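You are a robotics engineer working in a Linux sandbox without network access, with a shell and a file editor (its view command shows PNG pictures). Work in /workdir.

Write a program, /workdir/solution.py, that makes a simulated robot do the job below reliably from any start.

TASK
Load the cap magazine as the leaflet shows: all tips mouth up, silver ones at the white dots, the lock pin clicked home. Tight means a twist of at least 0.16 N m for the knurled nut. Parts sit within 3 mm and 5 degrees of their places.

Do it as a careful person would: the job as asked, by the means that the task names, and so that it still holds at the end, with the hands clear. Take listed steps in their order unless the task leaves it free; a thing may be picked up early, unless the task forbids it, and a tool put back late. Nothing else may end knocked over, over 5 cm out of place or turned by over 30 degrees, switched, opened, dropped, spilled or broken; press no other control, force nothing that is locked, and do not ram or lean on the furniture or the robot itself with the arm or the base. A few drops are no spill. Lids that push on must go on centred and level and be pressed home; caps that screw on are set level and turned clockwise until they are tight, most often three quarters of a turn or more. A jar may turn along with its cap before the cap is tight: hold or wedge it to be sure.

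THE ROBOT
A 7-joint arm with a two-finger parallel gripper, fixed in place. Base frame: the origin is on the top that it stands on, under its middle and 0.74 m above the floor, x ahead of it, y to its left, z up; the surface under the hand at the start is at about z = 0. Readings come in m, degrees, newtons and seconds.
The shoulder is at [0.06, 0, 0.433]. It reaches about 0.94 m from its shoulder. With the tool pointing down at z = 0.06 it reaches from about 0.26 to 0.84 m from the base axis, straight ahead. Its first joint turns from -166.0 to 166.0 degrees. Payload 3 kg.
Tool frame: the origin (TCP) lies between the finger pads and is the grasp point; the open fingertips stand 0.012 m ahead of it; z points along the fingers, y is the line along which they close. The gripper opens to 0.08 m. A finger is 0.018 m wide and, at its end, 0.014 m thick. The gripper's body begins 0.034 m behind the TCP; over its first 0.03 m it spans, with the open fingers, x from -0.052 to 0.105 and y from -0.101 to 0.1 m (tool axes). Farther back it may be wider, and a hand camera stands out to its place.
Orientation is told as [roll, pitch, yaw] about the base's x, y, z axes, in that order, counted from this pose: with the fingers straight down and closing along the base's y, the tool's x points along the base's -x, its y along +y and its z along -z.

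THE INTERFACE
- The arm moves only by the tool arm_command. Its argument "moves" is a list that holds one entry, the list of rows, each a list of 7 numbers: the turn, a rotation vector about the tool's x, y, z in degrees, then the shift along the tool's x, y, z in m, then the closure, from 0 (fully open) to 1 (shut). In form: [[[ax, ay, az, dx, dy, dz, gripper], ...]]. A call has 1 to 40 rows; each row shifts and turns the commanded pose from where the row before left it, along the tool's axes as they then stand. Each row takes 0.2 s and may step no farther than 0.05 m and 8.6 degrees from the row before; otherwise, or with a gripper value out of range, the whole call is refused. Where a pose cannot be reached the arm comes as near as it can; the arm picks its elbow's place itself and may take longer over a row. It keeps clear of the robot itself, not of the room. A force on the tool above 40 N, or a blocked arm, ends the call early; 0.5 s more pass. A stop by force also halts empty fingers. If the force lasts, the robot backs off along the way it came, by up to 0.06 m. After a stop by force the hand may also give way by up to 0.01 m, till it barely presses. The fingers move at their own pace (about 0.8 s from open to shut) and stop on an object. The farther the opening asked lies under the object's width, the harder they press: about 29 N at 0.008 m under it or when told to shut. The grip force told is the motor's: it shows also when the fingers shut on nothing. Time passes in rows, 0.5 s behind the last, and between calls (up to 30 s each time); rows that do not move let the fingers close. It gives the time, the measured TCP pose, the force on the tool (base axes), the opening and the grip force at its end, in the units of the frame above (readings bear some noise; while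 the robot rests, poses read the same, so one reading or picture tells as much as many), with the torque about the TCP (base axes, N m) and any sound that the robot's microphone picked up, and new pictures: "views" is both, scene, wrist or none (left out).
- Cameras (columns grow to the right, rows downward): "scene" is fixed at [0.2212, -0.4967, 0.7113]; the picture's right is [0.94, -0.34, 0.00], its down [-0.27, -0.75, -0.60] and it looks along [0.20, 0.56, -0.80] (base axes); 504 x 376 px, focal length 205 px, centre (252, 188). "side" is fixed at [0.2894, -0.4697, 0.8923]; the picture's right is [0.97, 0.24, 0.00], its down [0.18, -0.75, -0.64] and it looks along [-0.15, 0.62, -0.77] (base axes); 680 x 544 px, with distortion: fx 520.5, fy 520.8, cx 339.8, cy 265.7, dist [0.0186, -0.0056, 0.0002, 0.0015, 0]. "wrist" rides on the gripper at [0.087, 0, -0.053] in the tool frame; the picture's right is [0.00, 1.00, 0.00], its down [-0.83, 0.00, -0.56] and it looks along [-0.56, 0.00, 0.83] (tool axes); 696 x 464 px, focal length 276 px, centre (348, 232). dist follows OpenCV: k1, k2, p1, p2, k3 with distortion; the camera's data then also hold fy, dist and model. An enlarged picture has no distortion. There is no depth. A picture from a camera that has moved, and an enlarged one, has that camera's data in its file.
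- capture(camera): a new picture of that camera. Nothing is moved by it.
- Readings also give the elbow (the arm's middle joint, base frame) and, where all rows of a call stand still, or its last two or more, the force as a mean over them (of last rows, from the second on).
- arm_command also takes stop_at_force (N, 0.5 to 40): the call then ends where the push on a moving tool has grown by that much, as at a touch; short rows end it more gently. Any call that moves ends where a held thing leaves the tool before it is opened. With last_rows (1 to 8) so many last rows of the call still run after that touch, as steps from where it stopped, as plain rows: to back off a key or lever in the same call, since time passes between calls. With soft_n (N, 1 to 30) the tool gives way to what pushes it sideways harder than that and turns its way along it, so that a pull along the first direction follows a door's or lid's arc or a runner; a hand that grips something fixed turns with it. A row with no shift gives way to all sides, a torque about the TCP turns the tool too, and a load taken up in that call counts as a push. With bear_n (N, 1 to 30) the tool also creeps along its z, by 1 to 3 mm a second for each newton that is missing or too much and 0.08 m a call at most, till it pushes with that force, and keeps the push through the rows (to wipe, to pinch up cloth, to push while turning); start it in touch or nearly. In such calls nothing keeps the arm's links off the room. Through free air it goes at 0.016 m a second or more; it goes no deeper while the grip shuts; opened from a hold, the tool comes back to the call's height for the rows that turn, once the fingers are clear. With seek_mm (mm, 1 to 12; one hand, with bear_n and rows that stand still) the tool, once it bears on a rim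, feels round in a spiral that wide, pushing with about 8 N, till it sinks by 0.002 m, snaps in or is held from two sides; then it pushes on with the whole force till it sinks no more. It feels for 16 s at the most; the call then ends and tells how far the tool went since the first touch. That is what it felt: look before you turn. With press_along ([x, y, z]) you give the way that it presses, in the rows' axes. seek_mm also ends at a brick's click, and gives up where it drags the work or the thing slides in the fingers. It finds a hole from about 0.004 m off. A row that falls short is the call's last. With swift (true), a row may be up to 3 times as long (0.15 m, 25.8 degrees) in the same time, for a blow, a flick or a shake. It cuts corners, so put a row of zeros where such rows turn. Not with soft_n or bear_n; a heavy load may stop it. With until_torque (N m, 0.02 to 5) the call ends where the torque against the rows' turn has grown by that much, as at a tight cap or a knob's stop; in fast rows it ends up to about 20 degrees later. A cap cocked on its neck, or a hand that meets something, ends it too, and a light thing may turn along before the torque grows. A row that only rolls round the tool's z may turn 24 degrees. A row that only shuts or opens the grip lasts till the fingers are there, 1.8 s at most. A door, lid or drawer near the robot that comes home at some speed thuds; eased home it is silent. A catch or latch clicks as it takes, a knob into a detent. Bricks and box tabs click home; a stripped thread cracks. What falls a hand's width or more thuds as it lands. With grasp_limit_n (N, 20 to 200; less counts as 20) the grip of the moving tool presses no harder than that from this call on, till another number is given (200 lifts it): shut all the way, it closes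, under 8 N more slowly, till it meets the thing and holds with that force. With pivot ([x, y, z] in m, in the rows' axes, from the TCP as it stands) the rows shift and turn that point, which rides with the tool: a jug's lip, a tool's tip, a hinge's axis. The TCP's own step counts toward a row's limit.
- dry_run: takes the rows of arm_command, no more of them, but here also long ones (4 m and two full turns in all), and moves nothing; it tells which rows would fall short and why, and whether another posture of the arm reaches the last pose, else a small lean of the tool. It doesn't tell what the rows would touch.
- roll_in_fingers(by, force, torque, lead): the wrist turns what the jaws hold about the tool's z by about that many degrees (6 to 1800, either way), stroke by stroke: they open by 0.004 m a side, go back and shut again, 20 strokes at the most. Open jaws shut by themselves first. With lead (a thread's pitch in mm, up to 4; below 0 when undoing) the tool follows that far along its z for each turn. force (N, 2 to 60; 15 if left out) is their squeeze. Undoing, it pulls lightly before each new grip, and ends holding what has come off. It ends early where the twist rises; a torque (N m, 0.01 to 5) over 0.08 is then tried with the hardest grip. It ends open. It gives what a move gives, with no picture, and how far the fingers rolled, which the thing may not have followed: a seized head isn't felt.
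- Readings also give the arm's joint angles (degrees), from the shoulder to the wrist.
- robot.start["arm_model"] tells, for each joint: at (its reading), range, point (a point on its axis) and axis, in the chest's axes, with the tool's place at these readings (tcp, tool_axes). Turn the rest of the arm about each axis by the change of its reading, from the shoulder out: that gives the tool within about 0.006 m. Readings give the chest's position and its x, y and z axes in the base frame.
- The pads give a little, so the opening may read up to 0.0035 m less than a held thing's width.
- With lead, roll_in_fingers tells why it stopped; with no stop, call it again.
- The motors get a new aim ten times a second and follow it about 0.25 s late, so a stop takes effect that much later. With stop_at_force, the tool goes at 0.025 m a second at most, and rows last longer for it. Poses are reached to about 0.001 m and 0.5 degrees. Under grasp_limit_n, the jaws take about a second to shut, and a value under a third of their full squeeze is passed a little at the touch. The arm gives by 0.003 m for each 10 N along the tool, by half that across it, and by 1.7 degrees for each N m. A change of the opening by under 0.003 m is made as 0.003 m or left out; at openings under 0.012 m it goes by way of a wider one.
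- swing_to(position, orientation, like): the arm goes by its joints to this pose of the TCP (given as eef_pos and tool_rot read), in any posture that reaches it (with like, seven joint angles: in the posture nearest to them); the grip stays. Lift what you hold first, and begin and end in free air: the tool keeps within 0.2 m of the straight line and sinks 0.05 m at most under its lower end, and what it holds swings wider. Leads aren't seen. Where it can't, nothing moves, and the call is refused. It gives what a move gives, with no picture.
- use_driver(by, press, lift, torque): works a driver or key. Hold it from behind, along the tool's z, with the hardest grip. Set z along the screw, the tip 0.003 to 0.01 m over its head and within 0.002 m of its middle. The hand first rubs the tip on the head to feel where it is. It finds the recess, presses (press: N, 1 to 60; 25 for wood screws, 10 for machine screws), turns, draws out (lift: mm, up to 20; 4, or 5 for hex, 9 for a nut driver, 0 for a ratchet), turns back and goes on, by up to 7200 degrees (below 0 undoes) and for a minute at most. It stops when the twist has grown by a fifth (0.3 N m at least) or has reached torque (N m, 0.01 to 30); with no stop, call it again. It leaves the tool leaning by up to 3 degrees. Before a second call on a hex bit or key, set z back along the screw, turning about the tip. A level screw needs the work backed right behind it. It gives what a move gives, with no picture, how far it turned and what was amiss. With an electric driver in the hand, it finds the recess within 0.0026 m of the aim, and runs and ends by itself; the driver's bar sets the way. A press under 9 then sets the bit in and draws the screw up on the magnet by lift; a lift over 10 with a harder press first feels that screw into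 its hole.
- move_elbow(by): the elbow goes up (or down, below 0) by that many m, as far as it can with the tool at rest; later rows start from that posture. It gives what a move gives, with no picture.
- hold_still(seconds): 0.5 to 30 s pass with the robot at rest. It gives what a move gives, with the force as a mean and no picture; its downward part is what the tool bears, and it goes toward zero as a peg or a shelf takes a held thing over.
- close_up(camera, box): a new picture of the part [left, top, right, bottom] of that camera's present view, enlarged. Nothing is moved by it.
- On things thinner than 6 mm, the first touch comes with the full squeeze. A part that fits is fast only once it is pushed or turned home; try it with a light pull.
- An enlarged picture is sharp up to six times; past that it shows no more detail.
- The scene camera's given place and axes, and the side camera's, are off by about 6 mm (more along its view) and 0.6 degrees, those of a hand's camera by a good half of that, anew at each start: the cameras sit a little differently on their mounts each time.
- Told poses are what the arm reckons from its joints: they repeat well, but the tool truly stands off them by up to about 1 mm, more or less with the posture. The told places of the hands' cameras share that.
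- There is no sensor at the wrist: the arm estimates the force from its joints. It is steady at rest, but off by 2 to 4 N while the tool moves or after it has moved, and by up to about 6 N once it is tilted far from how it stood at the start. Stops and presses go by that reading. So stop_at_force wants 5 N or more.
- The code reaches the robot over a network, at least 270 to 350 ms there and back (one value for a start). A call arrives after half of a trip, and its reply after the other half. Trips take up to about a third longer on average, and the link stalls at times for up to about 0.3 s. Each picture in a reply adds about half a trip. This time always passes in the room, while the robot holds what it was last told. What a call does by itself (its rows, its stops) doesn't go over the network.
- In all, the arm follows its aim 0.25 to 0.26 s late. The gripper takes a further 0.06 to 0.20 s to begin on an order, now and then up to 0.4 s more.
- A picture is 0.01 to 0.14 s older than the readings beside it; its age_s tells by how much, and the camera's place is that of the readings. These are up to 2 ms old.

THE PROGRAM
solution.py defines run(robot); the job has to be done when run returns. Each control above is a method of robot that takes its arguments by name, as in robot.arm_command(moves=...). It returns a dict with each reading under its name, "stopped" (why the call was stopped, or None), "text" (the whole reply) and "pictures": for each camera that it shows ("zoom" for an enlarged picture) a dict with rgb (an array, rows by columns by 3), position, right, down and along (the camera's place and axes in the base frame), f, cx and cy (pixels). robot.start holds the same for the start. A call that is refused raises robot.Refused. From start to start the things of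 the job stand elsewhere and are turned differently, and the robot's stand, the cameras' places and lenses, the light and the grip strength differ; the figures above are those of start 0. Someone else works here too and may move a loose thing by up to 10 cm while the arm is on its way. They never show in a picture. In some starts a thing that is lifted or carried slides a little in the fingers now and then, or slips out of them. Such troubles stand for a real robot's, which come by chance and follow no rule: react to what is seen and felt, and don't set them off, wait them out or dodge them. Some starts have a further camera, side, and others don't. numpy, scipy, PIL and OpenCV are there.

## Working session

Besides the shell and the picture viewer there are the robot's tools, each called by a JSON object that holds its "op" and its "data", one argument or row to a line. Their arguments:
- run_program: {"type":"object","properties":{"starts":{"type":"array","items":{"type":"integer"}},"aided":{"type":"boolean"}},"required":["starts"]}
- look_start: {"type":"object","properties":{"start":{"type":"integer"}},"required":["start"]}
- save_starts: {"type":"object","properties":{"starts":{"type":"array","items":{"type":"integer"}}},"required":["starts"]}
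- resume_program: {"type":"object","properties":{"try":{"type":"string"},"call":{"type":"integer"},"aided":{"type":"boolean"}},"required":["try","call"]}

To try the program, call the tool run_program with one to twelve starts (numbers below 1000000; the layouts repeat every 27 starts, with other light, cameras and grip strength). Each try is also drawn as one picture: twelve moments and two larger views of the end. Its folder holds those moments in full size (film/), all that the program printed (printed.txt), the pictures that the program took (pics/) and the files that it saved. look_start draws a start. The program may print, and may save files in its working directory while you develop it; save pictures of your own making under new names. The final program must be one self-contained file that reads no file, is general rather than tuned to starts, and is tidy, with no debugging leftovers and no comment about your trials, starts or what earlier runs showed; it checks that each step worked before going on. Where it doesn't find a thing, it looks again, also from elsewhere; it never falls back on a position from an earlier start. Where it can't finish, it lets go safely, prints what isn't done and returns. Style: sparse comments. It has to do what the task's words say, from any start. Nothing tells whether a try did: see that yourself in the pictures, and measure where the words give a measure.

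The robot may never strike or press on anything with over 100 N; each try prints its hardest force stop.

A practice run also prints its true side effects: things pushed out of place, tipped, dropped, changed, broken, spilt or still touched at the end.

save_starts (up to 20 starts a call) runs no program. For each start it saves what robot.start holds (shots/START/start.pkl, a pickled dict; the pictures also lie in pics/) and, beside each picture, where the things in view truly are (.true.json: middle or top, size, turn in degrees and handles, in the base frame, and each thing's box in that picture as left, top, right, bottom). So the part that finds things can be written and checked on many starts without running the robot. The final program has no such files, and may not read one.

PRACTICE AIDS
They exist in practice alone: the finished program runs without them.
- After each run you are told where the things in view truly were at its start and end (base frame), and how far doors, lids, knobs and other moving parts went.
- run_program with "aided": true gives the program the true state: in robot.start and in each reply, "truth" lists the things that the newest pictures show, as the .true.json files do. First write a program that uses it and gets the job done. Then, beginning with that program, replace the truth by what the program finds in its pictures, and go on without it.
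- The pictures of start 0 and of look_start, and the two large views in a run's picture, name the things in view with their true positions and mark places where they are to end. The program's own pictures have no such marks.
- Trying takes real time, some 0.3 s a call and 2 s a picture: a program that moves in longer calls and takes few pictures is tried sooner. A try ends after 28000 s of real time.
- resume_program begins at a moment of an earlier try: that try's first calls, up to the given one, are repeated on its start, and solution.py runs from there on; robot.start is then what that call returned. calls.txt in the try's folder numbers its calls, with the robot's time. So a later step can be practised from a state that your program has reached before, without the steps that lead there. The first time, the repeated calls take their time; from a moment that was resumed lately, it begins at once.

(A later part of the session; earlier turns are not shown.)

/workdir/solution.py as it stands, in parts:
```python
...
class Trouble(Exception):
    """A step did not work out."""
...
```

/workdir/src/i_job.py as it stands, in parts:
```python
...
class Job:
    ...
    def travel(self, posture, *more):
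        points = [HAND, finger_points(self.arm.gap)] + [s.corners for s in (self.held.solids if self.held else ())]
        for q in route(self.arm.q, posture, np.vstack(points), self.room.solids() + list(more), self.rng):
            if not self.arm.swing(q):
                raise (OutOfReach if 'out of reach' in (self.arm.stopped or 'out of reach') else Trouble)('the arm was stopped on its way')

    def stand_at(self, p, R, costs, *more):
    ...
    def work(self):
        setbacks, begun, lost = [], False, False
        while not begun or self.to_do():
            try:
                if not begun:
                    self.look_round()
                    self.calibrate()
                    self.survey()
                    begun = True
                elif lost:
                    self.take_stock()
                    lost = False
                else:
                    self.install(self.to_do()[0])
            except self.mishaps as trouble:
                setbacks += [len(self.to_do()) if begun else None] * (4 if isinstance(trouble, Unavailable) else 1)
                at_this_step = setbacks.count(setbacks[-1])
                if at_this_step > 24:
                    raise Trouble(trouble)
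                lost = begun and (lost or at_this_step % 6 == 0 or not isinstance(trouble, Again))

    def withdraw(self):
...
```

View /workdir/tmp/o.png

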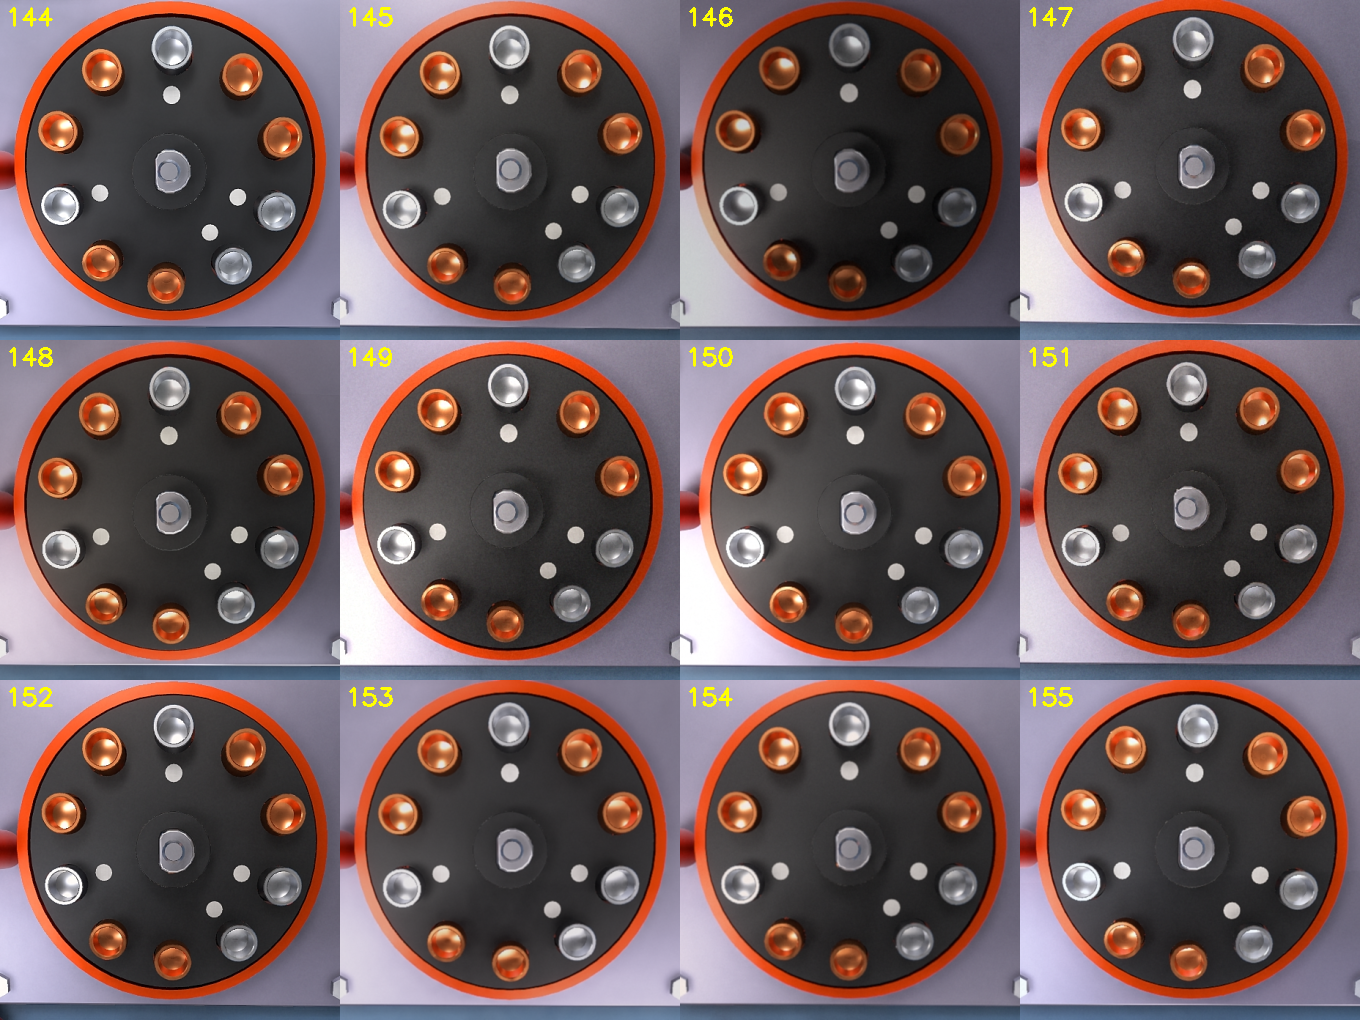

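View /workdir/tmp/p.png

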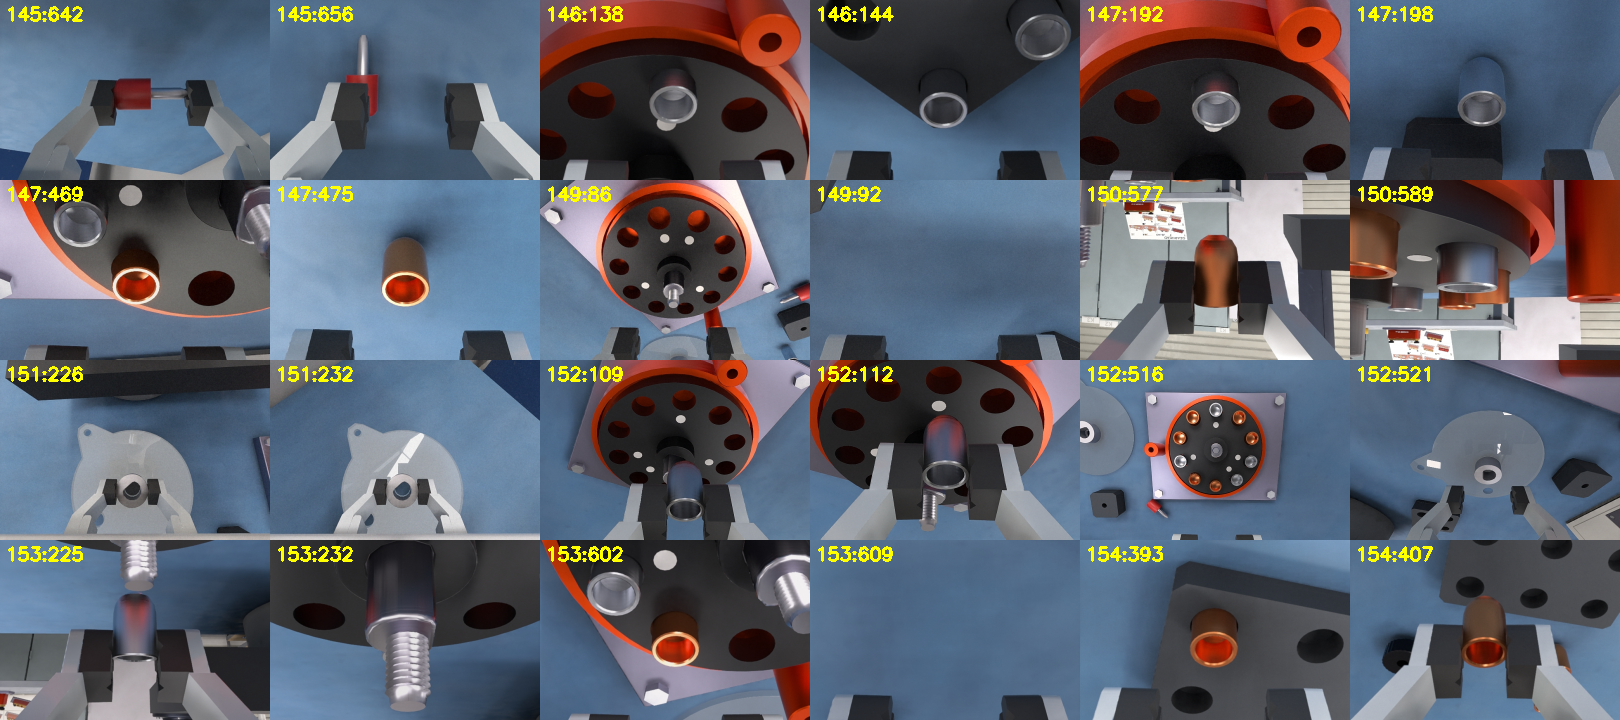

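```bash
cd /workdir && python3 - <<'E'
def sub(f,a,b):
    s=open(f).read(); assert s.count(a)==1,(f,a,s.count(a)); open(f,'w').write(s.replace(a,b))
sub('src/i_job.py',"""                raise (OutOfReach if 'out of reach' in (self.arm.stopped or 'out of reach') else Trouble)('the arm was stopped on its way')
""","""                reason = (self.arm.stopped or 'out of reach').split(';')[0]
                raise (OutOfReach if 'out of reach' in reason else Trouble)(f'the arm was stopped on its way ({reason})')
""")
sub('src/i_job.py',"""                    raise Trouble(trouble)
""","""                    raise Trouble(trouble)
                print(f'Trying again: {trouble}.')
""")
E
grep -h -o "stopped: [^|]*out of reach[^|]*" runs/0[456]*/log.txt | sed 's/[0-9.]\+/N/g' | sort | uniq -c | cut -c1-260; grep -h -o "stopped: [^|]*" runs/0[56]*/log.txt | sed 's/[0-9.]\+/N/g' | cut -c1-150| sort | uniq -c | sort -rn | head -12
cat src/*.py > solution.py; python3 -c "
import ast;ast.parse(open('solution.py').read())"
```

```text
     52 stopped: the twist at the wrist rose to the torque asked for
     10 stopped: the held thing left the tool; the commanded pose is now the measured one
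     10 stopped: the force on the tool passed its limit at N N (the readings are from after the stop); the commanded pose is now the measured one
```

```bash
cd /workdir && grep -h -o "stopped: [^|]*out of reach[^|]*" runs/*/log.txt runs/*/printed.txt | sed 's/[0-9.]\+/N/g' | sort | uniq -c | cut -c1-300 | head -5
python3 - <<'E'
def sub(f,a,b):
    s=open(f).read(); assert s.count(a)==1,(f,a,s.count(a)); open(f,'w').write(s.replace(a,b))
sub('src/i_job.py',"reason = (self.arm.stopped or 'out of reach').split(';')[0]","reason = self.arm.stopped or 'out of reach'")
E
cat src/*.py > solution.py; python3 -c "
import ast;ast.parse(open('solution.py').read())"; diff solution.py runs/062_start144/solution.py
```

```text
1491,1492c1491
<                 reason = self.arm.stopped or 'out of reach'
<                 raise (OutOfReach if 'out of reach' in reason else Trouble)(f'the arm was stopped on its way ({reason})')
---
>                 raise (OutOfReach if 'out of reach' in (self.arm.stopped or 'out of reach') else Trouble)('the arm was stopped on its way')
1982d1980
<                 print(f'Trying again: {trouble}.')
```

{"op": "run_program", "data": {
  "starts": [156,157,158,159,160,161,162,163,164,165,166,167],
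  "aided": false
}}

```text
start 156: the program ran to its end; ended at 1326 s after 816 calls; force stops 0; side effects: none; picture: runs/063_start156/film.png
truly, at the start (base frame, m): pocket wheel middle [0.461, 0.302, 0.013], turned 130.0 degrees; copper tip middle [0.558, 0.437, 0.016], turned -146.0 degrees; copper tip middle [0.591, 0.459, 0.016], turned -146.0 degrees; copper tip middle [0.674, 0.116, 0.012], turned 92.0 degrees; copper tip middle [0.704, 0.31, 0.012], turned 106.0 degrees; copper tip middle [0.766, 0.243, 0.012], turned -30.0 degrees; copper tip middle [0.643, 0.233, 0.012], turned -38.0 degrees; silver tip middle [0.206, 0.077, 0.012], turned 127.0 degrees; silver tip middle [0.234, -0.123, 0.016], turned -117.0 degrees; silver tip middle [0.286, -0.248, 0.012], turned 71.0 degrees; silver tip middle [0.404, -0.211, 0.012], turned -119.0 degrees; drum cover middle [0.313, -0.022, 0.009], turned 155.0 degrees; knurled nut middle [0.669, 0.477, 0.008], turned 149.0 degrees; lock pin middle [0.348, -0.176, 0.008], turned 165.0 degrees; copper tip block middle [0.596, 0.415, 0.008], turned -146.0 degrees; pin block middle [0.417, -0.092, 0.011], turned -135.0 degrees
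truly, at the end (base frame, m): pocket wheel middle [0.477, 0.089, 0.039], turned -135.0 degrees; copper tip middle [0.51, 0.055, 0.038], turned -86.0 degrees; copper tip middle [0.499, 0.131, 0.038], turned -118.0 degrees; copper tip middle [0.435, 0.068, 0.038], turned -123.0 degrees; copper tip middle [0.47, 0.135, 0.038], turned -173.0 degrees; copper tip middle [0.431, 0.097, 0.038], turned -1.0 degrees; copper tip middle [0.485, 0.042, 0.038], turned -79.0 degrees; silver tip middle [0.444, 0.122, 0.038], turned -71.0 degrees; silver tip middle [0.519, 0.11, 0.038], turned 123.0 degrees; silver tip middle [0.524, 0.082, 0.038], turned 120.0 degrees; silver tip middle [0.456, 0.047, 0.038], turned -32.0 degrees; drum cover middle [0.468, 0.079, 0.06], turned -135.0 degrees; knurled nut middle [0.477, 0.088, 0.077], turned 124.0 degrees; lock pin middle [0.421, 0.032, 0.055], turned -54.0 degrees; pin block middle [0.417, -0.092, 0.011], turned -135.0 degrees; leaflet middle [0.673, -0.124, 0.133], turned -126.0 degrees
Trying again: the arm was stopped on its way (the held thing left the tool; the commanded pose is now the measured one).
Trying again: the copper tip slipped out of the fingers.

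start 157: the program ran to its end; ended at 1249 s after 745 calls; force stops 0; side effects: none; picture: runs/063_start157/film.png
truly, at the start (base frame, m): pocket wheel middle [0.704, 0.183, 0.013], turned -139.0 degrees; copper tip middle [0.528, 0.398, 0.012], turned -135.0 degrees; copper tip middle [0.665, 0.272, 0.012], turned -114.0 degrees; copper tip middle [0.625, 0.285, 0.012], turned -63.0 degrees; copper tip middle [0.734, 0.354, 0.016], turned -142.0 degrees; copper tip middle [0.727, 0.298, 0.016], turned -142.0 degrees; copper tip middle [0.759, 0.323, 0.016], turned -142.0 degrees; silver tip middle [0.269, -0.216, 0.012], turned -73.0 degrees; silver tip middle [0.21, -0.084, 0.016], turned -127.0 degrees; silver tip middle [0.293, -0.268, 0.012], turned -106.0 degrees; silver tip middle [0.316, -0.195, 0.012], turned -58.0 degrees; drum cover middle [0.277, 0.009, 0.009], turned 148.0 degrees; knurled nut middle [0.786, 0.418, 0.008], turned 49.0 degrees; lock pin middle [0.515, -0.2, 0.008], turned -180.0 degrees; pin block middle [0.417, -0.092, 0.011], turned -135.0 degrees; coated tip block middle [0.215, -0.112, 0.008], turned -127.0 degrees
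truly, at the end (base frame, m): pocket wheel middle [0.477, 0.089, 0.039], turned -134.0 degrees; copper tip middle [0.511, 0.057, 0.038], turned -95.0 degrees; copper tip middle [0.498, 0.131, 0.038], turned -65.0 degrees; copper tip middle [0.486, 0.042, 0.038], turned -93.0 degrees; copper tip middle [0.431, 0.095, 0.038], turned -111.0 degrees; copper tip middle [0.469, 0.135, 0.038], turned 157.0 degrees; copper tip middle [0.435, 0.067, 0.038], turned 119.0 degrees; silver tip middle [0.519, 0.112, 0.038], turned 48.0 degrees; silver tip middle [0.443, 0.121, 0.038], turned -167.0 degrees; silver tip middle [0.457, 0.047, 0.038], turned -15.0 degrees; silver tip middle [0.524, 0.082, 0.038], turned -29.0 degrees; drum cover middle [0.467, 0.079, 0.06], turned -135.0 degrees; knurled nut middle [0.477, 0.089, 0.077], turned -6.0 degrees; lock pin middle [0.421, 0.032, 0.054], turned -21.0 degrees; pin block middle [0.417, -0.092, 0.011], turned -135.0 degrees; coated tip block middle [0.215, -0.112, 0.008], turned -127.0 degrees
Trying again: the nut needs another grip.
Trying again: the pin needs another grip.

start 158: the program ran to its end; ended at 1430 s after 905 calls; force stops 0; side effects: none; picture: runs/063_start158/film.png
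truly, at the start (base frame, m): pocket wheel middle [0.408, 0.085, 0.013], turned 37.0 degrees; copper tip middle [0.21, 0.102, 0.012], turned -151.0 degrees; copper tip middle [0.151, 0.247, 0.012], turned 165.0 degrees; copper tip middle [0.295, 0.034, 0.012], turned 119.0 degrees; copper tip middle [0.14, 0.366, 0.016], turned 16.0 degrees; copper tip middle [0.168, 0.415, 0.016], turned 16.0 degrees; copper tip middle [0.129, 0.404, 0.016], turned 16.0 degrees; silver tip middle [0.844, 0.236, 0.012], turned -82.0 degrees; silver tip middle [0.805, 0.347, 0.016], turned -6.0 degrees; silver tip middle [0.771, 0.27, 0.012], turned 15.0 degrees; silver tip middle [0.81, 0.386, 0.016], turned -6.0 degrees; drum cover middle [0.614, 0.104, 0.009], turned -54.0 degrees; knurled nut middle [0.529, 0.436, 0.008], turned -53.0 degrees; lock pin middle [0.455, 0.427, 0.008], turned -43.0 degrees; pin block middle [0.67, 0.36, 0.011], turned 0.0 degrees; leaflet middle [0.449, 0.591, 0.133], turned 2.0 degrees
truly, at the end (base frame, m): pocket wheel middle [0.5, 0.276, 0.039], turned 0.0 degrees; copper tip middle [0.455, 0.261, 0.038], turned 89.0 degrees; copper tip middle [0.473, 0.238, 0.038], turned 105.0 degrees; copper tip middle [0.5, 0.323, 0.038], turned 17.0 degrees; copper tip middle [0.528, 0.313, 0.038], turned 6.0 degrees; copper tip middle [0.528, 0.237, 0.038], turned -42.0 degrees; copper tip middle [0.545, 0.261, 0.038], turned -144.0 degrees; silver tip middle [0.472, 0.313, 0.038], turned -113.0 degrees; silver tip middle [0.455, 0.29, 0.038], turned -15.0 degrees; silver tip middle [0.545, 0.29, 0.038], turned 24.0 degrees; silver tip middle [0.5, 0.228, 0.038], turned 33.0 degrees; drum cover middle [0.514, 0.275, 0.06], turned 0.0 degrees;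 knurled nut middle [0.5, 0.275, 0.077], turned -70.0 degrees; lock pin middle [0.58, 0.275, 0.054], turned -3.0 degrees; pin block middle [0.67, 0.36, 0.011], turned 0.0 degrees; coated tip block middle [0.827, 0.364, 0.008], turned -6.0 degrees
Trying again: the copper tip slipped out of the fingers.
Trying again: the copper tip slipped out of the fingers.
Trying again: the pin needs another grip.

start 159: the program ran to its end; ended at 1669 s after 1193 calls; force stops 0; side effects: none; picture: runs/063_start159/film.png
truly, at the start (base frame, m): pocket wheel middle [0.221, 0.562, 0.013], turned -156.0 degrees; copper tip middle [0.059, 0.596, 0.012], turned 69.0 degrees; copper tip middle [0.058, 0.733, 0.012], turned 163.0 degrees; copper tip middle [0.346, 0.632, 0.012], turned 174.0 degrees; copper tip middle [0.144, 0.746, 0.012], turned 90.0 degrees; copper tip middle [0.463, 0.611, 0.012], turned -55.0 degrees; copper tip middle [0.212, 0.787, 0.012], turned 66.0 degrees; silver tip middle [0.26, 0.008, 0.012], turned 40.0 degrees; silver tip middle [0.24, 0.1, 0.016], turned -90.0 degrees; silver tip middle [0.436, 0.083, 0.012], turned 22.0 degrees; silver tip middle [0.365, 0.144, 0.012], turned 87.0 degrees; drum cover middle [0.212, 0.211, 0.009], turned -157.0 degrees; knurled nut middle [0.383, 0.551, 0.008], turned -169.0 degrees; lock pin middle [0.38, 0.297, 0.008], turned 25.0 degrees
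truly, at the end (base frame, m): pocket wheel middle [0.545, 0.617, 0.013], turned 27.0 degrees; copper tip middle [0.059, 0.596, 0.012], turned 69.0 degrees; copper tip middle [0.058, 0.733, 0.012], turned 163.0 degrees; copper tip middle [0.346, 0.632, 0.012], turned 174.0 degrees; copper tip middle [0.144, 0.746, 0.012], turned 90.0 degrees; copper tip middle [0.463, 0.611, 0.012], turned -55.0 degrees; copper tip middle [0.212, 0.787, 0.012], turned 66.0 degrees; silver tip middle [0.26, 0.008, 0.012], turned 40.0 degrees; silver tip middle [0.24, 0.1, 0.016], turned -90.0 degrees; silver tip middle [0.436, 0.083, 0.012], turned 22.0 degrees; silver tip middle [0.365, 0.144, 0.012], turned 87.0 degrees; drum cover middle [0.212, 0.211, 0.009], turned -157.0 degrees; knurled nut middle [0.383, 0.551, 0.008], turned -169.0 degrees; lock pin middle [0.38, 0.297, 0.008], turned 25.0 degrees
Trying again: the wheel slipped out of the fingers.
Trying again: the arm was stopped on its way (the held thing left the tool; the commanded pose is now the measured one).
Trying again: the arm was stopped on its way (the held thing left the tool; the commanded pose is now the measured one).
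Trying again: no wheel can be taken.
Trying again: no wheel can be taken.
Trying again: no wheel can be taken.
Trying again: no wheel can be taken.
Trying again: no wheel can be taken.
Stopped: no wheel can be taken. Still to be fitted: wheel, silver tip, silver tip, silver tip, silver tip, copper tip, copper tip, copper tip, copper tip, copper tip, copper tip, cover, nut, pin. The nut is not tightened.

start 160: the program ran to its end; ended at 1287 s after 758 calls; force stops 0; side effects: none; picture: runs/063_start160/film.png
truly, at the start (base frame, m): pocket wheel middle [0.551, -0.003, 0.013], turned -133.0 degrees; copper tip middle [0.505, 0.18, 0.016], turned -132.0 degrees; copper tip middle [0.351, 0.273, 0.012], turned -119.0 degrees; copper tip middle [0.535, 0.153, 0.016], turned -132.0 degrees; copper tip middle [0.561, 0.183, 0.016], turned -132.0 degrees; copper tip middle [0.565, 0.127, 0.016], turned -132.0 degrees; copper tip middle [0.69, 0.188, 0.012], turned 136.0 degrees; silver tip middle [0.033, -0.352, 0.012], turned -138.0 degrees; silver tip middle [0.006, -0.207, 0.016], turned -118.0 degrees; silver tip middle [0.084, -0.316, 0.012], turned 167.0 degrees; silver tip middle [0.096, -0.26, 0.012], turned 113.0 degrees; drum cover middle [0.171, -0.164, 0.009], turned 155.0 degrees; knurled nut middle [0.466, 0.094, 0.008], turned -78.0 degrees; lock pin middle [0.401, -0.247, 0.008], turned -97.0 degrees; copper tip block middle [0.548, 0.168, 0.008], turned -132.0 degrees; leaflet middle [0.55, -0.3, 0.133], turned -133.0 degrees
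truly, at the end (base frame, m): pocket wheel middle [0.336, -0.053, 0.039], turned -136.0 degrees; copper tip middle [0.369, -0.087, 0.038], turned 140.0 degrees; copper tip middle [0.329, -0.007, 0.038], turned 108.0 degrees; copper tip middle [0.358, -0.012, 0.038], turned -130.0 degrees; copper tip middle [0.29, -0.046, 0.038], turned -50.0 degrees; copper tip middle [0.342, -0.1, 0.038], turned 1.0 degrees; copper tip middle [0.294, -0.074, 0.038], turned 147.0 degrees; silver tip middle [0.314, -0.095, 0.038], turned 112.0 degrees; silver tip middle [0.303, -0.02, 0.038], turned -65.0 degrees; silver tip middle [0.382, -0.062, 0.038], turned -142.0 degrees; silver tip middle [0.378, -0.033, 0.038], turned -137.0 degrees; drum cover middle [0.326, -0.063, 0.06], turned -135.0 degrees; knurled nut middle [0.336, -0.053, 0.077], turned 179.0 degrees; lock pin middle [0.279, -0.11, 0.054], turned -55.0 degrees; pin block middle [0.276, -0.233, 0.011], turned -135.0 degrees; leaflet middle [0.55, -0.3, 0.133], turned -133.0 degrees
Trying again: the wheel slipped out of the fingers.

start 161: the program ran to its end; ended at 1176 s after 690 calls; force stops 0; side effects: none; picture: runs/063_start161/film.png
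truly, at the start (base frame, m): pocket wheel middle [0.096, 0.481, 0.013], turned -34.0 degrees; copper tip middle [0.248, 0.521, 0.012], turned -109.0 degrees; copper tip middle [0.059, 0.597, 0.012], turned -141.0 degrees; copper tip middle [0.273, 0.605, 0.016], turned -94.0 degrees; copper tip middle [0.255, 0.692, 0.012], turned 42.0 degrees; copper tip middle [0.286, 0.485, 0.012], turned -65.0 degrees; copper tip middle [0.309, 0.691, 0.012], turned -115.0 degrees; silver tip middle [0.177, -0.105, 0.012], turned 163.0 degrees; silver tip middle [0.24, 0.0, 0.016], turned -90.0 degrees; silver tip middle [0.279, -0.065, 0.012], turned -44.0 degrees; silver tip middle [0.28, 0.0, 0.016], turned -90.0 degrees; drum cover middle [0.237, 0.105, 0.009], turned -160.0 degrees; knurled nut middle [0.506, 0.511, 0.008], turned 120.0 degrees; lock pin middle [0.39, 0.343, 0.008], turned -108.0 degrees; copper tip block middle [0.275, 0.625, 0.008], turned -94.0 degrees
truly, at the end (base frame, m): pocket wheel middle [0.275, 0.3, 0.039], turned -89.0 degrees; copper tip middle [0.322, 0.3, 0.038], turned 162.0 degrees; copper tip middle [0.261, 0.345, 0.038], turned -141.0 degrees; copper tip middle [0.237, 0.328, 0.038], turned -13.0 degrees; copper tip middle [0.238, 0.273, 0.038], turned -137.0 degrees; copper tip middle [0.314, 0.273, 0.038], turned 74.0 degrees; copper tip middle [0.262, 0.255, 0.038], turned 166.0 degrees; silver tip middle [0.228, 0.3, 0.038], turned -68.0 degrees; silver tip middle [0.313, 0.328, 0.038], turned 111.0 degrees; silver tip middle [0.29, 0.345, 0.038], turned 157.0 degrees; silver tip middle [0.29, 0.256, 0.038], turned -20.0 degrees; drum cover middle [0.275, 0.286, 0.06], turned -89.0 degrees; knurled nut middle [0.275, 0.3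, 0.077], turned 132.0 degrees; lock pin middle [0.275, 0.22, 0.054], turned -11.0 degrees; pin block middle [0.36, 0.13, 0.011], turned -90.0 degrees; coated tip block middle [0.26, -0.02, 0.008], turned -90.0 degrees

start 162: the program ran to its end; ended at 1509 s after 909 calls; force stops 0; side effects: none; picture: runs/063_start162/film.png
truly, at the start (base frame, m): pocket wheel middle [0.132, 0.306, 0.013], turned -45.0 degrees; copper tip middle [0.204, 0.45, 0.012], turned 34.0 degrees; copper tip middle [0.319, 0.648, 0.012], turned -71.0 degrees; copper tip middle [0.264, 0.512, 0.016], turned -94.0 degrees; copper tip middle [0.266, 0.552, 0.016], turned -94.0 degrees; copper tip middle [0.303, 0.509, 0.016], turned -94.0 degrees; copper tip middle [0.215, 0.664, 0.012], turned 104.0 degrees; silver tip middle [0.158, -0.121, 0.012], turned 87.0 degrees; silver tip middle [0.113, -0.149, 0.012], turned 6.0 degrees; silver tip middle [0.224, -0.204, 0.012], turned 5.0 degrees; silver tip middle [0.419, -0.07, 0.012], turned -32.0 degrees; drum cover middle [0.237, 0.005, 0.009], turned -160.0 degrees; knurled nut middle [0.466, 0.049, 0.008], turned 4.0 degrees; lock pin middle [0.375, 0.044, 0.008], turned 65.0 degrees; leaflet middle [0.523, 0.333, 0.133], turned -71.0 degrees; pin block middle [0.369, 0.01, 0.011], turned -75.0 degrees
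truly, at the end (base frame, m): pocket wheel middle [0.275, 0.2, 0.039], turned -90.0 degrees; copper tip middle [0.313, 0.172, 0.038], turned -16.0 degrees; copper tip middle [0.26, 0.156, 0.038], turned 170.0 degrees; copper tip middle [0.322, 0.199, 0.038], turned -43.0 degrees; copper tip middle [0.261, 0.245, 0.038], turned -34.0 degrees; copper tip middle [0.238, 0.228, 0.038], turned 17.0 degrees; copper tip middle [0.237, 0.173, 0.038], turned 114.0 degrees; silver tip middle [0.314, 0.227, 0.038], turned 126.0 degrees; silver tip middle [0.291, 0.245, 0.038], turned -166.0 degrees; silver tip middle [0.289, 0.155, 0.038], turned 84.0 degrees; silver tip middle [0.228, 0.201, 0.038], turned -65.0 degrees; drum cover middle [0.275, 0.186, 0.06], turned -89.0 degrees; knurled nut middle [0.275, 0.2, 0.077], turned 124.0 degrees; lock pin middle [0.275, 0.12, 0.055], turned 33.0 degrees; pin block middle [0.36, -0.001, 0.011], turned -74.0 degrees; coated tip block middle [0.26, -0.12, 0.008], turned -90.0 degrees
Trying again: the silver tip is no longer where it was.
Trying again: the pin does not go into the post.
Trying again: the pin has slid in the fingers.
Trying again: the pin needs another grip.

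start 163: the program ran to its end; ended at 1226 s after 728 calls; force stops 0; side effects: none; picture: runs/063_start163/film.png
truly, at the start (base frame, m): pocket wheel middle [0.406, 0.374, 0.013], turned 170.0 degrees; copper tip middle [0.559, 0.485, 0.012], turned -95.0 degrees; copper tip middle [0.485, 0.487, 0.012], turned 52.0 degrees; copper tip middle [0.573, 0.352, 0.012], turned -121.0 degrees; copper tip middle [0.744, 0.39, 0.016], turned -171.0 degrees; copper tip middle [0.584, 0.416, 0.012], turned -9.0 degrees; copper tip middle [0.75, 0.351, 0.016], turned -171.0 degrees; silver tip middle [0.16, -0.073, 0.012], turned 50.0 degrees; silver tip middle [0.208, -0.028, 0.016], turned -124.0 degrees; silver tip middle [0.246, -0.25, 0.012], turned -111.0 degrees; silver tip middle [0.242, -0.05, 0.016], turned -124.0 degrees; drum cover middle [0.298, 0.071, 0.009], turned 150.0 degrees; knurled nut middle [0.665, 0.25, 0.008], turned -55.0 degrees; lock pin middle [0.373, -0.102, 0.008], turned -104.0 degrees; leaflet middle [0.671, -0.07, 0.133], turned -124.0 degrees; pin block middle [0.417, -0.021, 0.011], turned -135.0 degrees
truly, at the end (base frame, m): pocket wheel middle [0.477, 0.159, 0.039], turned -136.0 degrees; copper tip middle [0.47, 0.205, 0.038], turned -45.0 degrees; copper tip middle [0.509, 0.125, 0.038], turned 102.0 degrees; copper tip middle [0.483, 0.113, 0.038], turned -161.0 degrees; copper tip middle [0.435, 0.138, 0.038], turned -120.0 degrees; copper tip middle [0.499, 0.2, 0.038], turned 11.0 degrees; copper tip middle [0.43, 0.167, 0.038], turned -102.0 degrees; silver tip middle [0.444, 0.193, 0.038], turned 131.0 degrees; silver tip middle [0.519, 0.179, 0.038], turned -53.0 degrees; silver tip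 middle [0.455, 0.118, 0.038], turned -41.0 degrees; silver tip middle [0.523, 0.151, 0.038], turned -163.0 degrees; drum cover middle [0.467, 0.149, 0.06], turned -135.0 degrees; knurled nut middle [0.477, 0.159, 0.077], turned -42.0 degrees; lock pin middle [0.421, 0.102, 0.054], turned -68.0 degrees; pin block middle [0.417, -0.021, 0.011], turned -135.0 degrees; leaflet middle [0.671, -0.07, 0.133], turned -124.0 degrees
Trying again: the pin needs another grip.

start 164: the program ran to its end; ended at 1275 s after 718 calls; force stops 0; side effects: none; picture: runs/063_start164/film.png
truly, at the start (base frame, m): pocket wheel middle [0.317, 0.459, 0.013], turned -29.0 degrees; copper tip middle [0.116, 0.525, 0.012], turned 22.0 degrees; copper tip middle [0.311, 0.79, 0.012], turned 56.0 degrees; copper tip middle [0.26, 0.6, 0.016], turned -90.0 degrees; copper tip middle [0.321, 0.673, 0.012], turned -55.0 degrees; copper tip middle [0.388, 0.62, 0.012], turned -59.0 degrees; copper tip middle [0.321, 0.724, 0.012], turned 123.0 degrees; silver tip middle [0.251, -0.144, 0.012], turned 155.0 degrees; silver tip middle [0.32, -0.047, 0.012], turned -122.0 degrees; silver tip middle [0.366, 0.006, 0.012], turned -102.0 degrees; drum cover middle [0.237, 0.105, 0.009], turned -160.0 degrees; knurled nut middle [0.488, 0.537, 0.008], turned 36.0 degrees; lock pin middle [0.39, 0.204, 0.008], turned 56.0 degrees
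truly, at the end (base frame, m): pocket wheel middle [0.275, 0.3, 0.039], turned -92.0 degrees; copper tip middle [0.312, 0.271, 0.038], turned -15.0 degrees; copper tip middle [0.26, 0.256, 0.038], turned 136.0 degrees; copper tip middle [0.322, 0.298, 0.038], turned -30.0 degrees; copper tip middle [0.238, 0.329, 0.038], turned -45.0 degrees; copper tip middle [0.263, 0.345, 0.038], turned -10.0 degrees; copper tip middle [0.237, 0.274, 0.038], turned -46.0 degrees; silver tip middle [0.292, 0.344, 0.038], turned -126.0 degrees; silver tip middle [0.228, 0.302, 0.038], turned -39.0 degrees; silver tip middle [0.315, 0.326, 0.038], turned 37.0 degrees; silver tip middle [0.288, 0.255, 0.038], turned 3.0 degrees; drum cover middle [0.275, 0.286, 0.06], turned -90.0 degrees; knurled nut middle [0.275, 0.3, 0.077], turned 38.0 degrees; lock pin middle [0.275, 0.22, 0.055], turned -19.0 degrees; pin block middle [0.36, 0.13, 0.011], turned -90.0 degrees; leaflet middle [0.534, 0.187, 0.133], turned -94.0 degrees
Trying again: the arm was stopped on its way (the held thing left the tool; the commanded pose is now the measured one).
Trying again: the arm does not reach that pose.
Trying again: the arm does not reach that pose.
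Trying again: the pin needs another grip.

start 165: the program ran to its end; ended at 1235 s after 744 calls; force stops 0; side effects: none; picture: runs/063_start165/film.png
truly, at the start (base frame, m): pocket wheel middle [0.569, 0.406, 0.013], turned 50.0 degrees; copper tip middle [0.722, 0.404, 0.016], turned -139.0 degrees; copper tip middle [0.69, 0.457, 0.012], turned -96.0 degrees; copper tip middle [0.749, 0.373, 0.016], turned -139.0 degrees; copper tip middle [0.779, 0.4, 0.016], turned -139.0 degrees; copper tip middle [0.684, 0.265, 0.012], turned 40.0 degrees; copper tip middle [0.795, 0.294, 0.012], turned -135.0 degrees; silver tip middle [0.237, -0.175, 0.012], turned 33.0 degrees; silver tip middle [0.254, 0.014, 0.016], turned -140.0 degrees; silver tip middle [0.337, -0.137, 0.012], turned -169.0 degrees; silver tip middle [0.28, -0.017, 0.016], turned -140.0 degrees; drum cover middle [0.383, 0.054, 0.009], turned 151.0 degrees; knurled nut middle [0.721, 0.306, 0.008], turned 118.0 degrees; lock pin middle [0.522, -0.103, 0.008], turned 51.0 degrees
truly, at the end (base frame, m): pocket wheel middle [0.548, 0.159, 0.039], turned -135.0 degrees; copper tip middle [0.582, 0.126, 0.038], turned -57.0 degrees; copper tip middle [0.569, 0.201, 0.038], turned 154.0 degrees; copper tip middle [0.54, 0.206, 0.038], turned -130.0 degrees; copper tip middle [0.507, 0.138, 0.038], turned -59.0 degrees; copper tip middle [0.556, 0.113, 0.038], turned 20.0 degrees; copper tip middle [0.501, 0.166, 0.038], turned -85.0 degrees; silver tip middle [0.527, 0.117, 0.038], turned 60.0 degrees; silver tip middle [0.59, 0.181, 0.038], turned 70.0 degrees; silver tip middle [0.515, 0.192, 0.038], turned -167.0 degrees; silver tip middle [0.595, 0.152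, 0.038], turned 100.0 degrees; drum cover middle [0.538, 0.149, 0.06], turned -135.0 degrees; knurled nut middle [0.548, 0.159, 0.077], turned 104.0 degrees; lock pin middle [0.491, 0.103, 0.054], turned -55.0 degrees; pin block middle [0.488, -0.021, 0.011], turned -135.0 degrees; coated tip block middle [0.252, -0.015, 0.008], turned -140.0 degrees
Trying again: the silver tip is no longer where it was.

start 166: the program ran to its end; ended at 1260 s after 785 calls; force stops 0; side effects: none; picture: runs/063_start166/film.png
truly, at the start (base frame, m): pocket wheel middle [0.515, 0.301, 0.013], turned 117.0 degrees; copper tip middle [0.56, 0.414, 0.012], turned -113.0 degrees; copper tip middle [0.636, 0.337, 0.012], turned 40.0 degrees; copper tip middle [0.662, 0.265, 0.012], turned 112.0 degrees; copper tip middle [0.733, 0.188, 0.016], turned -159.0 degrees; copper tip middle [0.71, 0.137, 0.016], turned -159.0 degrees; copper tip middle [0.759, 0.266, 0.012], turned 161.0 degrees; silver tip middle [0.204, -0.041, 0.012], turned 69.0 degrees; silver tip middle [0.24, -0.099, 0.016], turned -135.0 degrees; silver tip middle [0.225, -0.237, 0.012], turned 132.0 degrees; silver tip middle [0.269, -0.127, 0.016], turned -135.0 degrees; drum cover middle [0.267, 0.044, 0.009], turned 129.0 degrees; knurled nut middle [0.651, 0.498, 0.008], turned -160.0 degrees; lock pin middle [0.521, -0.091, 0.008], turned 160.0 degrees; leaflet middle [0.685, -0.156, 0.133], turned -133.0 degrees; pin block middle [0.417, -0.092, 0.011], turned -135.0 degrees
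truly, at the end (base frame, m): pocket wheel middle [0.477, 0.089, 0.039], turned -135.0 degrees; copper tip middle [0.498, 0.13, 0.038], turned -103.0 degrees; copper tip middle [0.47, 0.135, 0.038], turned 109.0 degrees; copper tip middle [0.51, 0.056, 0.038], turned 12.0 degrees; copper tip middle [0.431, 0.096, 0.038], turned -130.0 degrees; copper tip middle [0.485, 0.042, 0.038], turned -18.0 degrees; copper tip middle [0.436, 0.067, 0.038], turned 70.0 degrees; silver tip middle [0.444, 0.122, 0.038], turned -140.0 degrees; silver tip middle [0.524, 0.082, 0.038], turned 85.0 degrees; silver tip middle [0.456, 0.047, 0.038], turned 132.0 degrees; silver tip middle [0.519, 0.111, 0.038], turned 75.0 degrees; drum cover middle [0.468, 0.079, 0.06], turned -134.0 degrees; knurled nut middle [0.477, 0.089, 0.077], turned 175.0 degrees; lock pin middle [0.421, 0.032, 0.055], turned -109.0 degrees; pin block middle [0.417, -0.092, 0.011], turned -135.0 degrees; coated tip block middle [0.24, -0.127, 0.008], turned -135.0 degrees
Trying again: the silver tip is no longer where it was.
Trying again: the pin needs another grip.

start 167: the program ran to its end; ended at 1159 s after 691 calls; force stops 0; side effects: none; picture: runs/063_start167/film.png
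truly, at the start (base frame, m): pocket wheel middle [0.29, 0.481, 0.013], turned -147.0 degrees; copper tip middle [0.14, 0.566, 0.012], turned 143.0 degrees; copper tip middle [0.074, 0.606, 0.012], turned -144.0 degrees; copper tip middle [0.26, 0.6, 0.016], turned -90.0 degrees; copper tip middle [0.424, 0.534, 0.012], turned 68.0 degrees; copper tip middle [0.428, 0.603, 0.012], turned 46.0 degrees; copper tip middle [0.491, 0.576, 0.012], turned -66.0 degrees; silver tip middle [0.174, -0.01, 0.012], turned 104.0 degrees; silver tip middle [0.322, -0.016, 0.012], turned -92.0 degrees; silver tip middle [0.364, -0.041, 0.012], turned 74.0 degrees; silver tip middle [0.421, -0.003, 0.012], turned 74.0 degrees; drum cover middle [0.237, 0.105, 0.009], turned -160.0 degrees; knurled nut middle [0.383, 0.314, 0.008], turned -29.0 degrees; lock pin middle [0.361, 0.069, 0.008], turned 82.0 degrees; leaflet middle [0.558, 0.248, 0.133], turned -96.0 degrees; pin block middle [0.36, 0.13, 0.011], turned -90.0 degrees
truly, at the end (base frame, m): pocket wheel middle [0.275, 0.3, 0.039], turned -88.0 degrees; copper tip middle [0.314, 0.273, 0.038], turned -97.0 degrees; copper tip middle [0.237, 0.327, 0.038], turned -104.0 degrees; copper tip middle [0.26, 0.344, 0.038], turned -79.0 degrees; copper tip middle [0.322, 0.301, 0.038], turned -13.0 degrees; copper tip middle [0.238, 0.272, 0.038], turned -98.0 degrees; copper tip middle [0.263, 0.255, 0.038], turned 25.0 degrees; silver tip middle [0.228, 0.299, 0.038], turned -76.0 degrees; silver tip middle [0.289, 0.345, 0.038], turned -173.0 degrees; silver tip middle [0.313, 0.328, 0.038], turned 75.0 degrees; silver tip middle [0.291, 0.256, 0.038], turned 115.0 degrees; drum cover middle [0.275, 0.286, 0.06],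 turned -90.0 degrees; knurled nut middle [0.275, 0.3, 0.077], turned -19.0 degrees; lock pin middle [0.275, 0.22, 0.054], turned -7.0 degrees; pin block middle [0.36, 0.13, 0.011], turned -90.0 degrees; leaflet middle [0.558, 0.248, 0.133], turned -96.0 degrees
```

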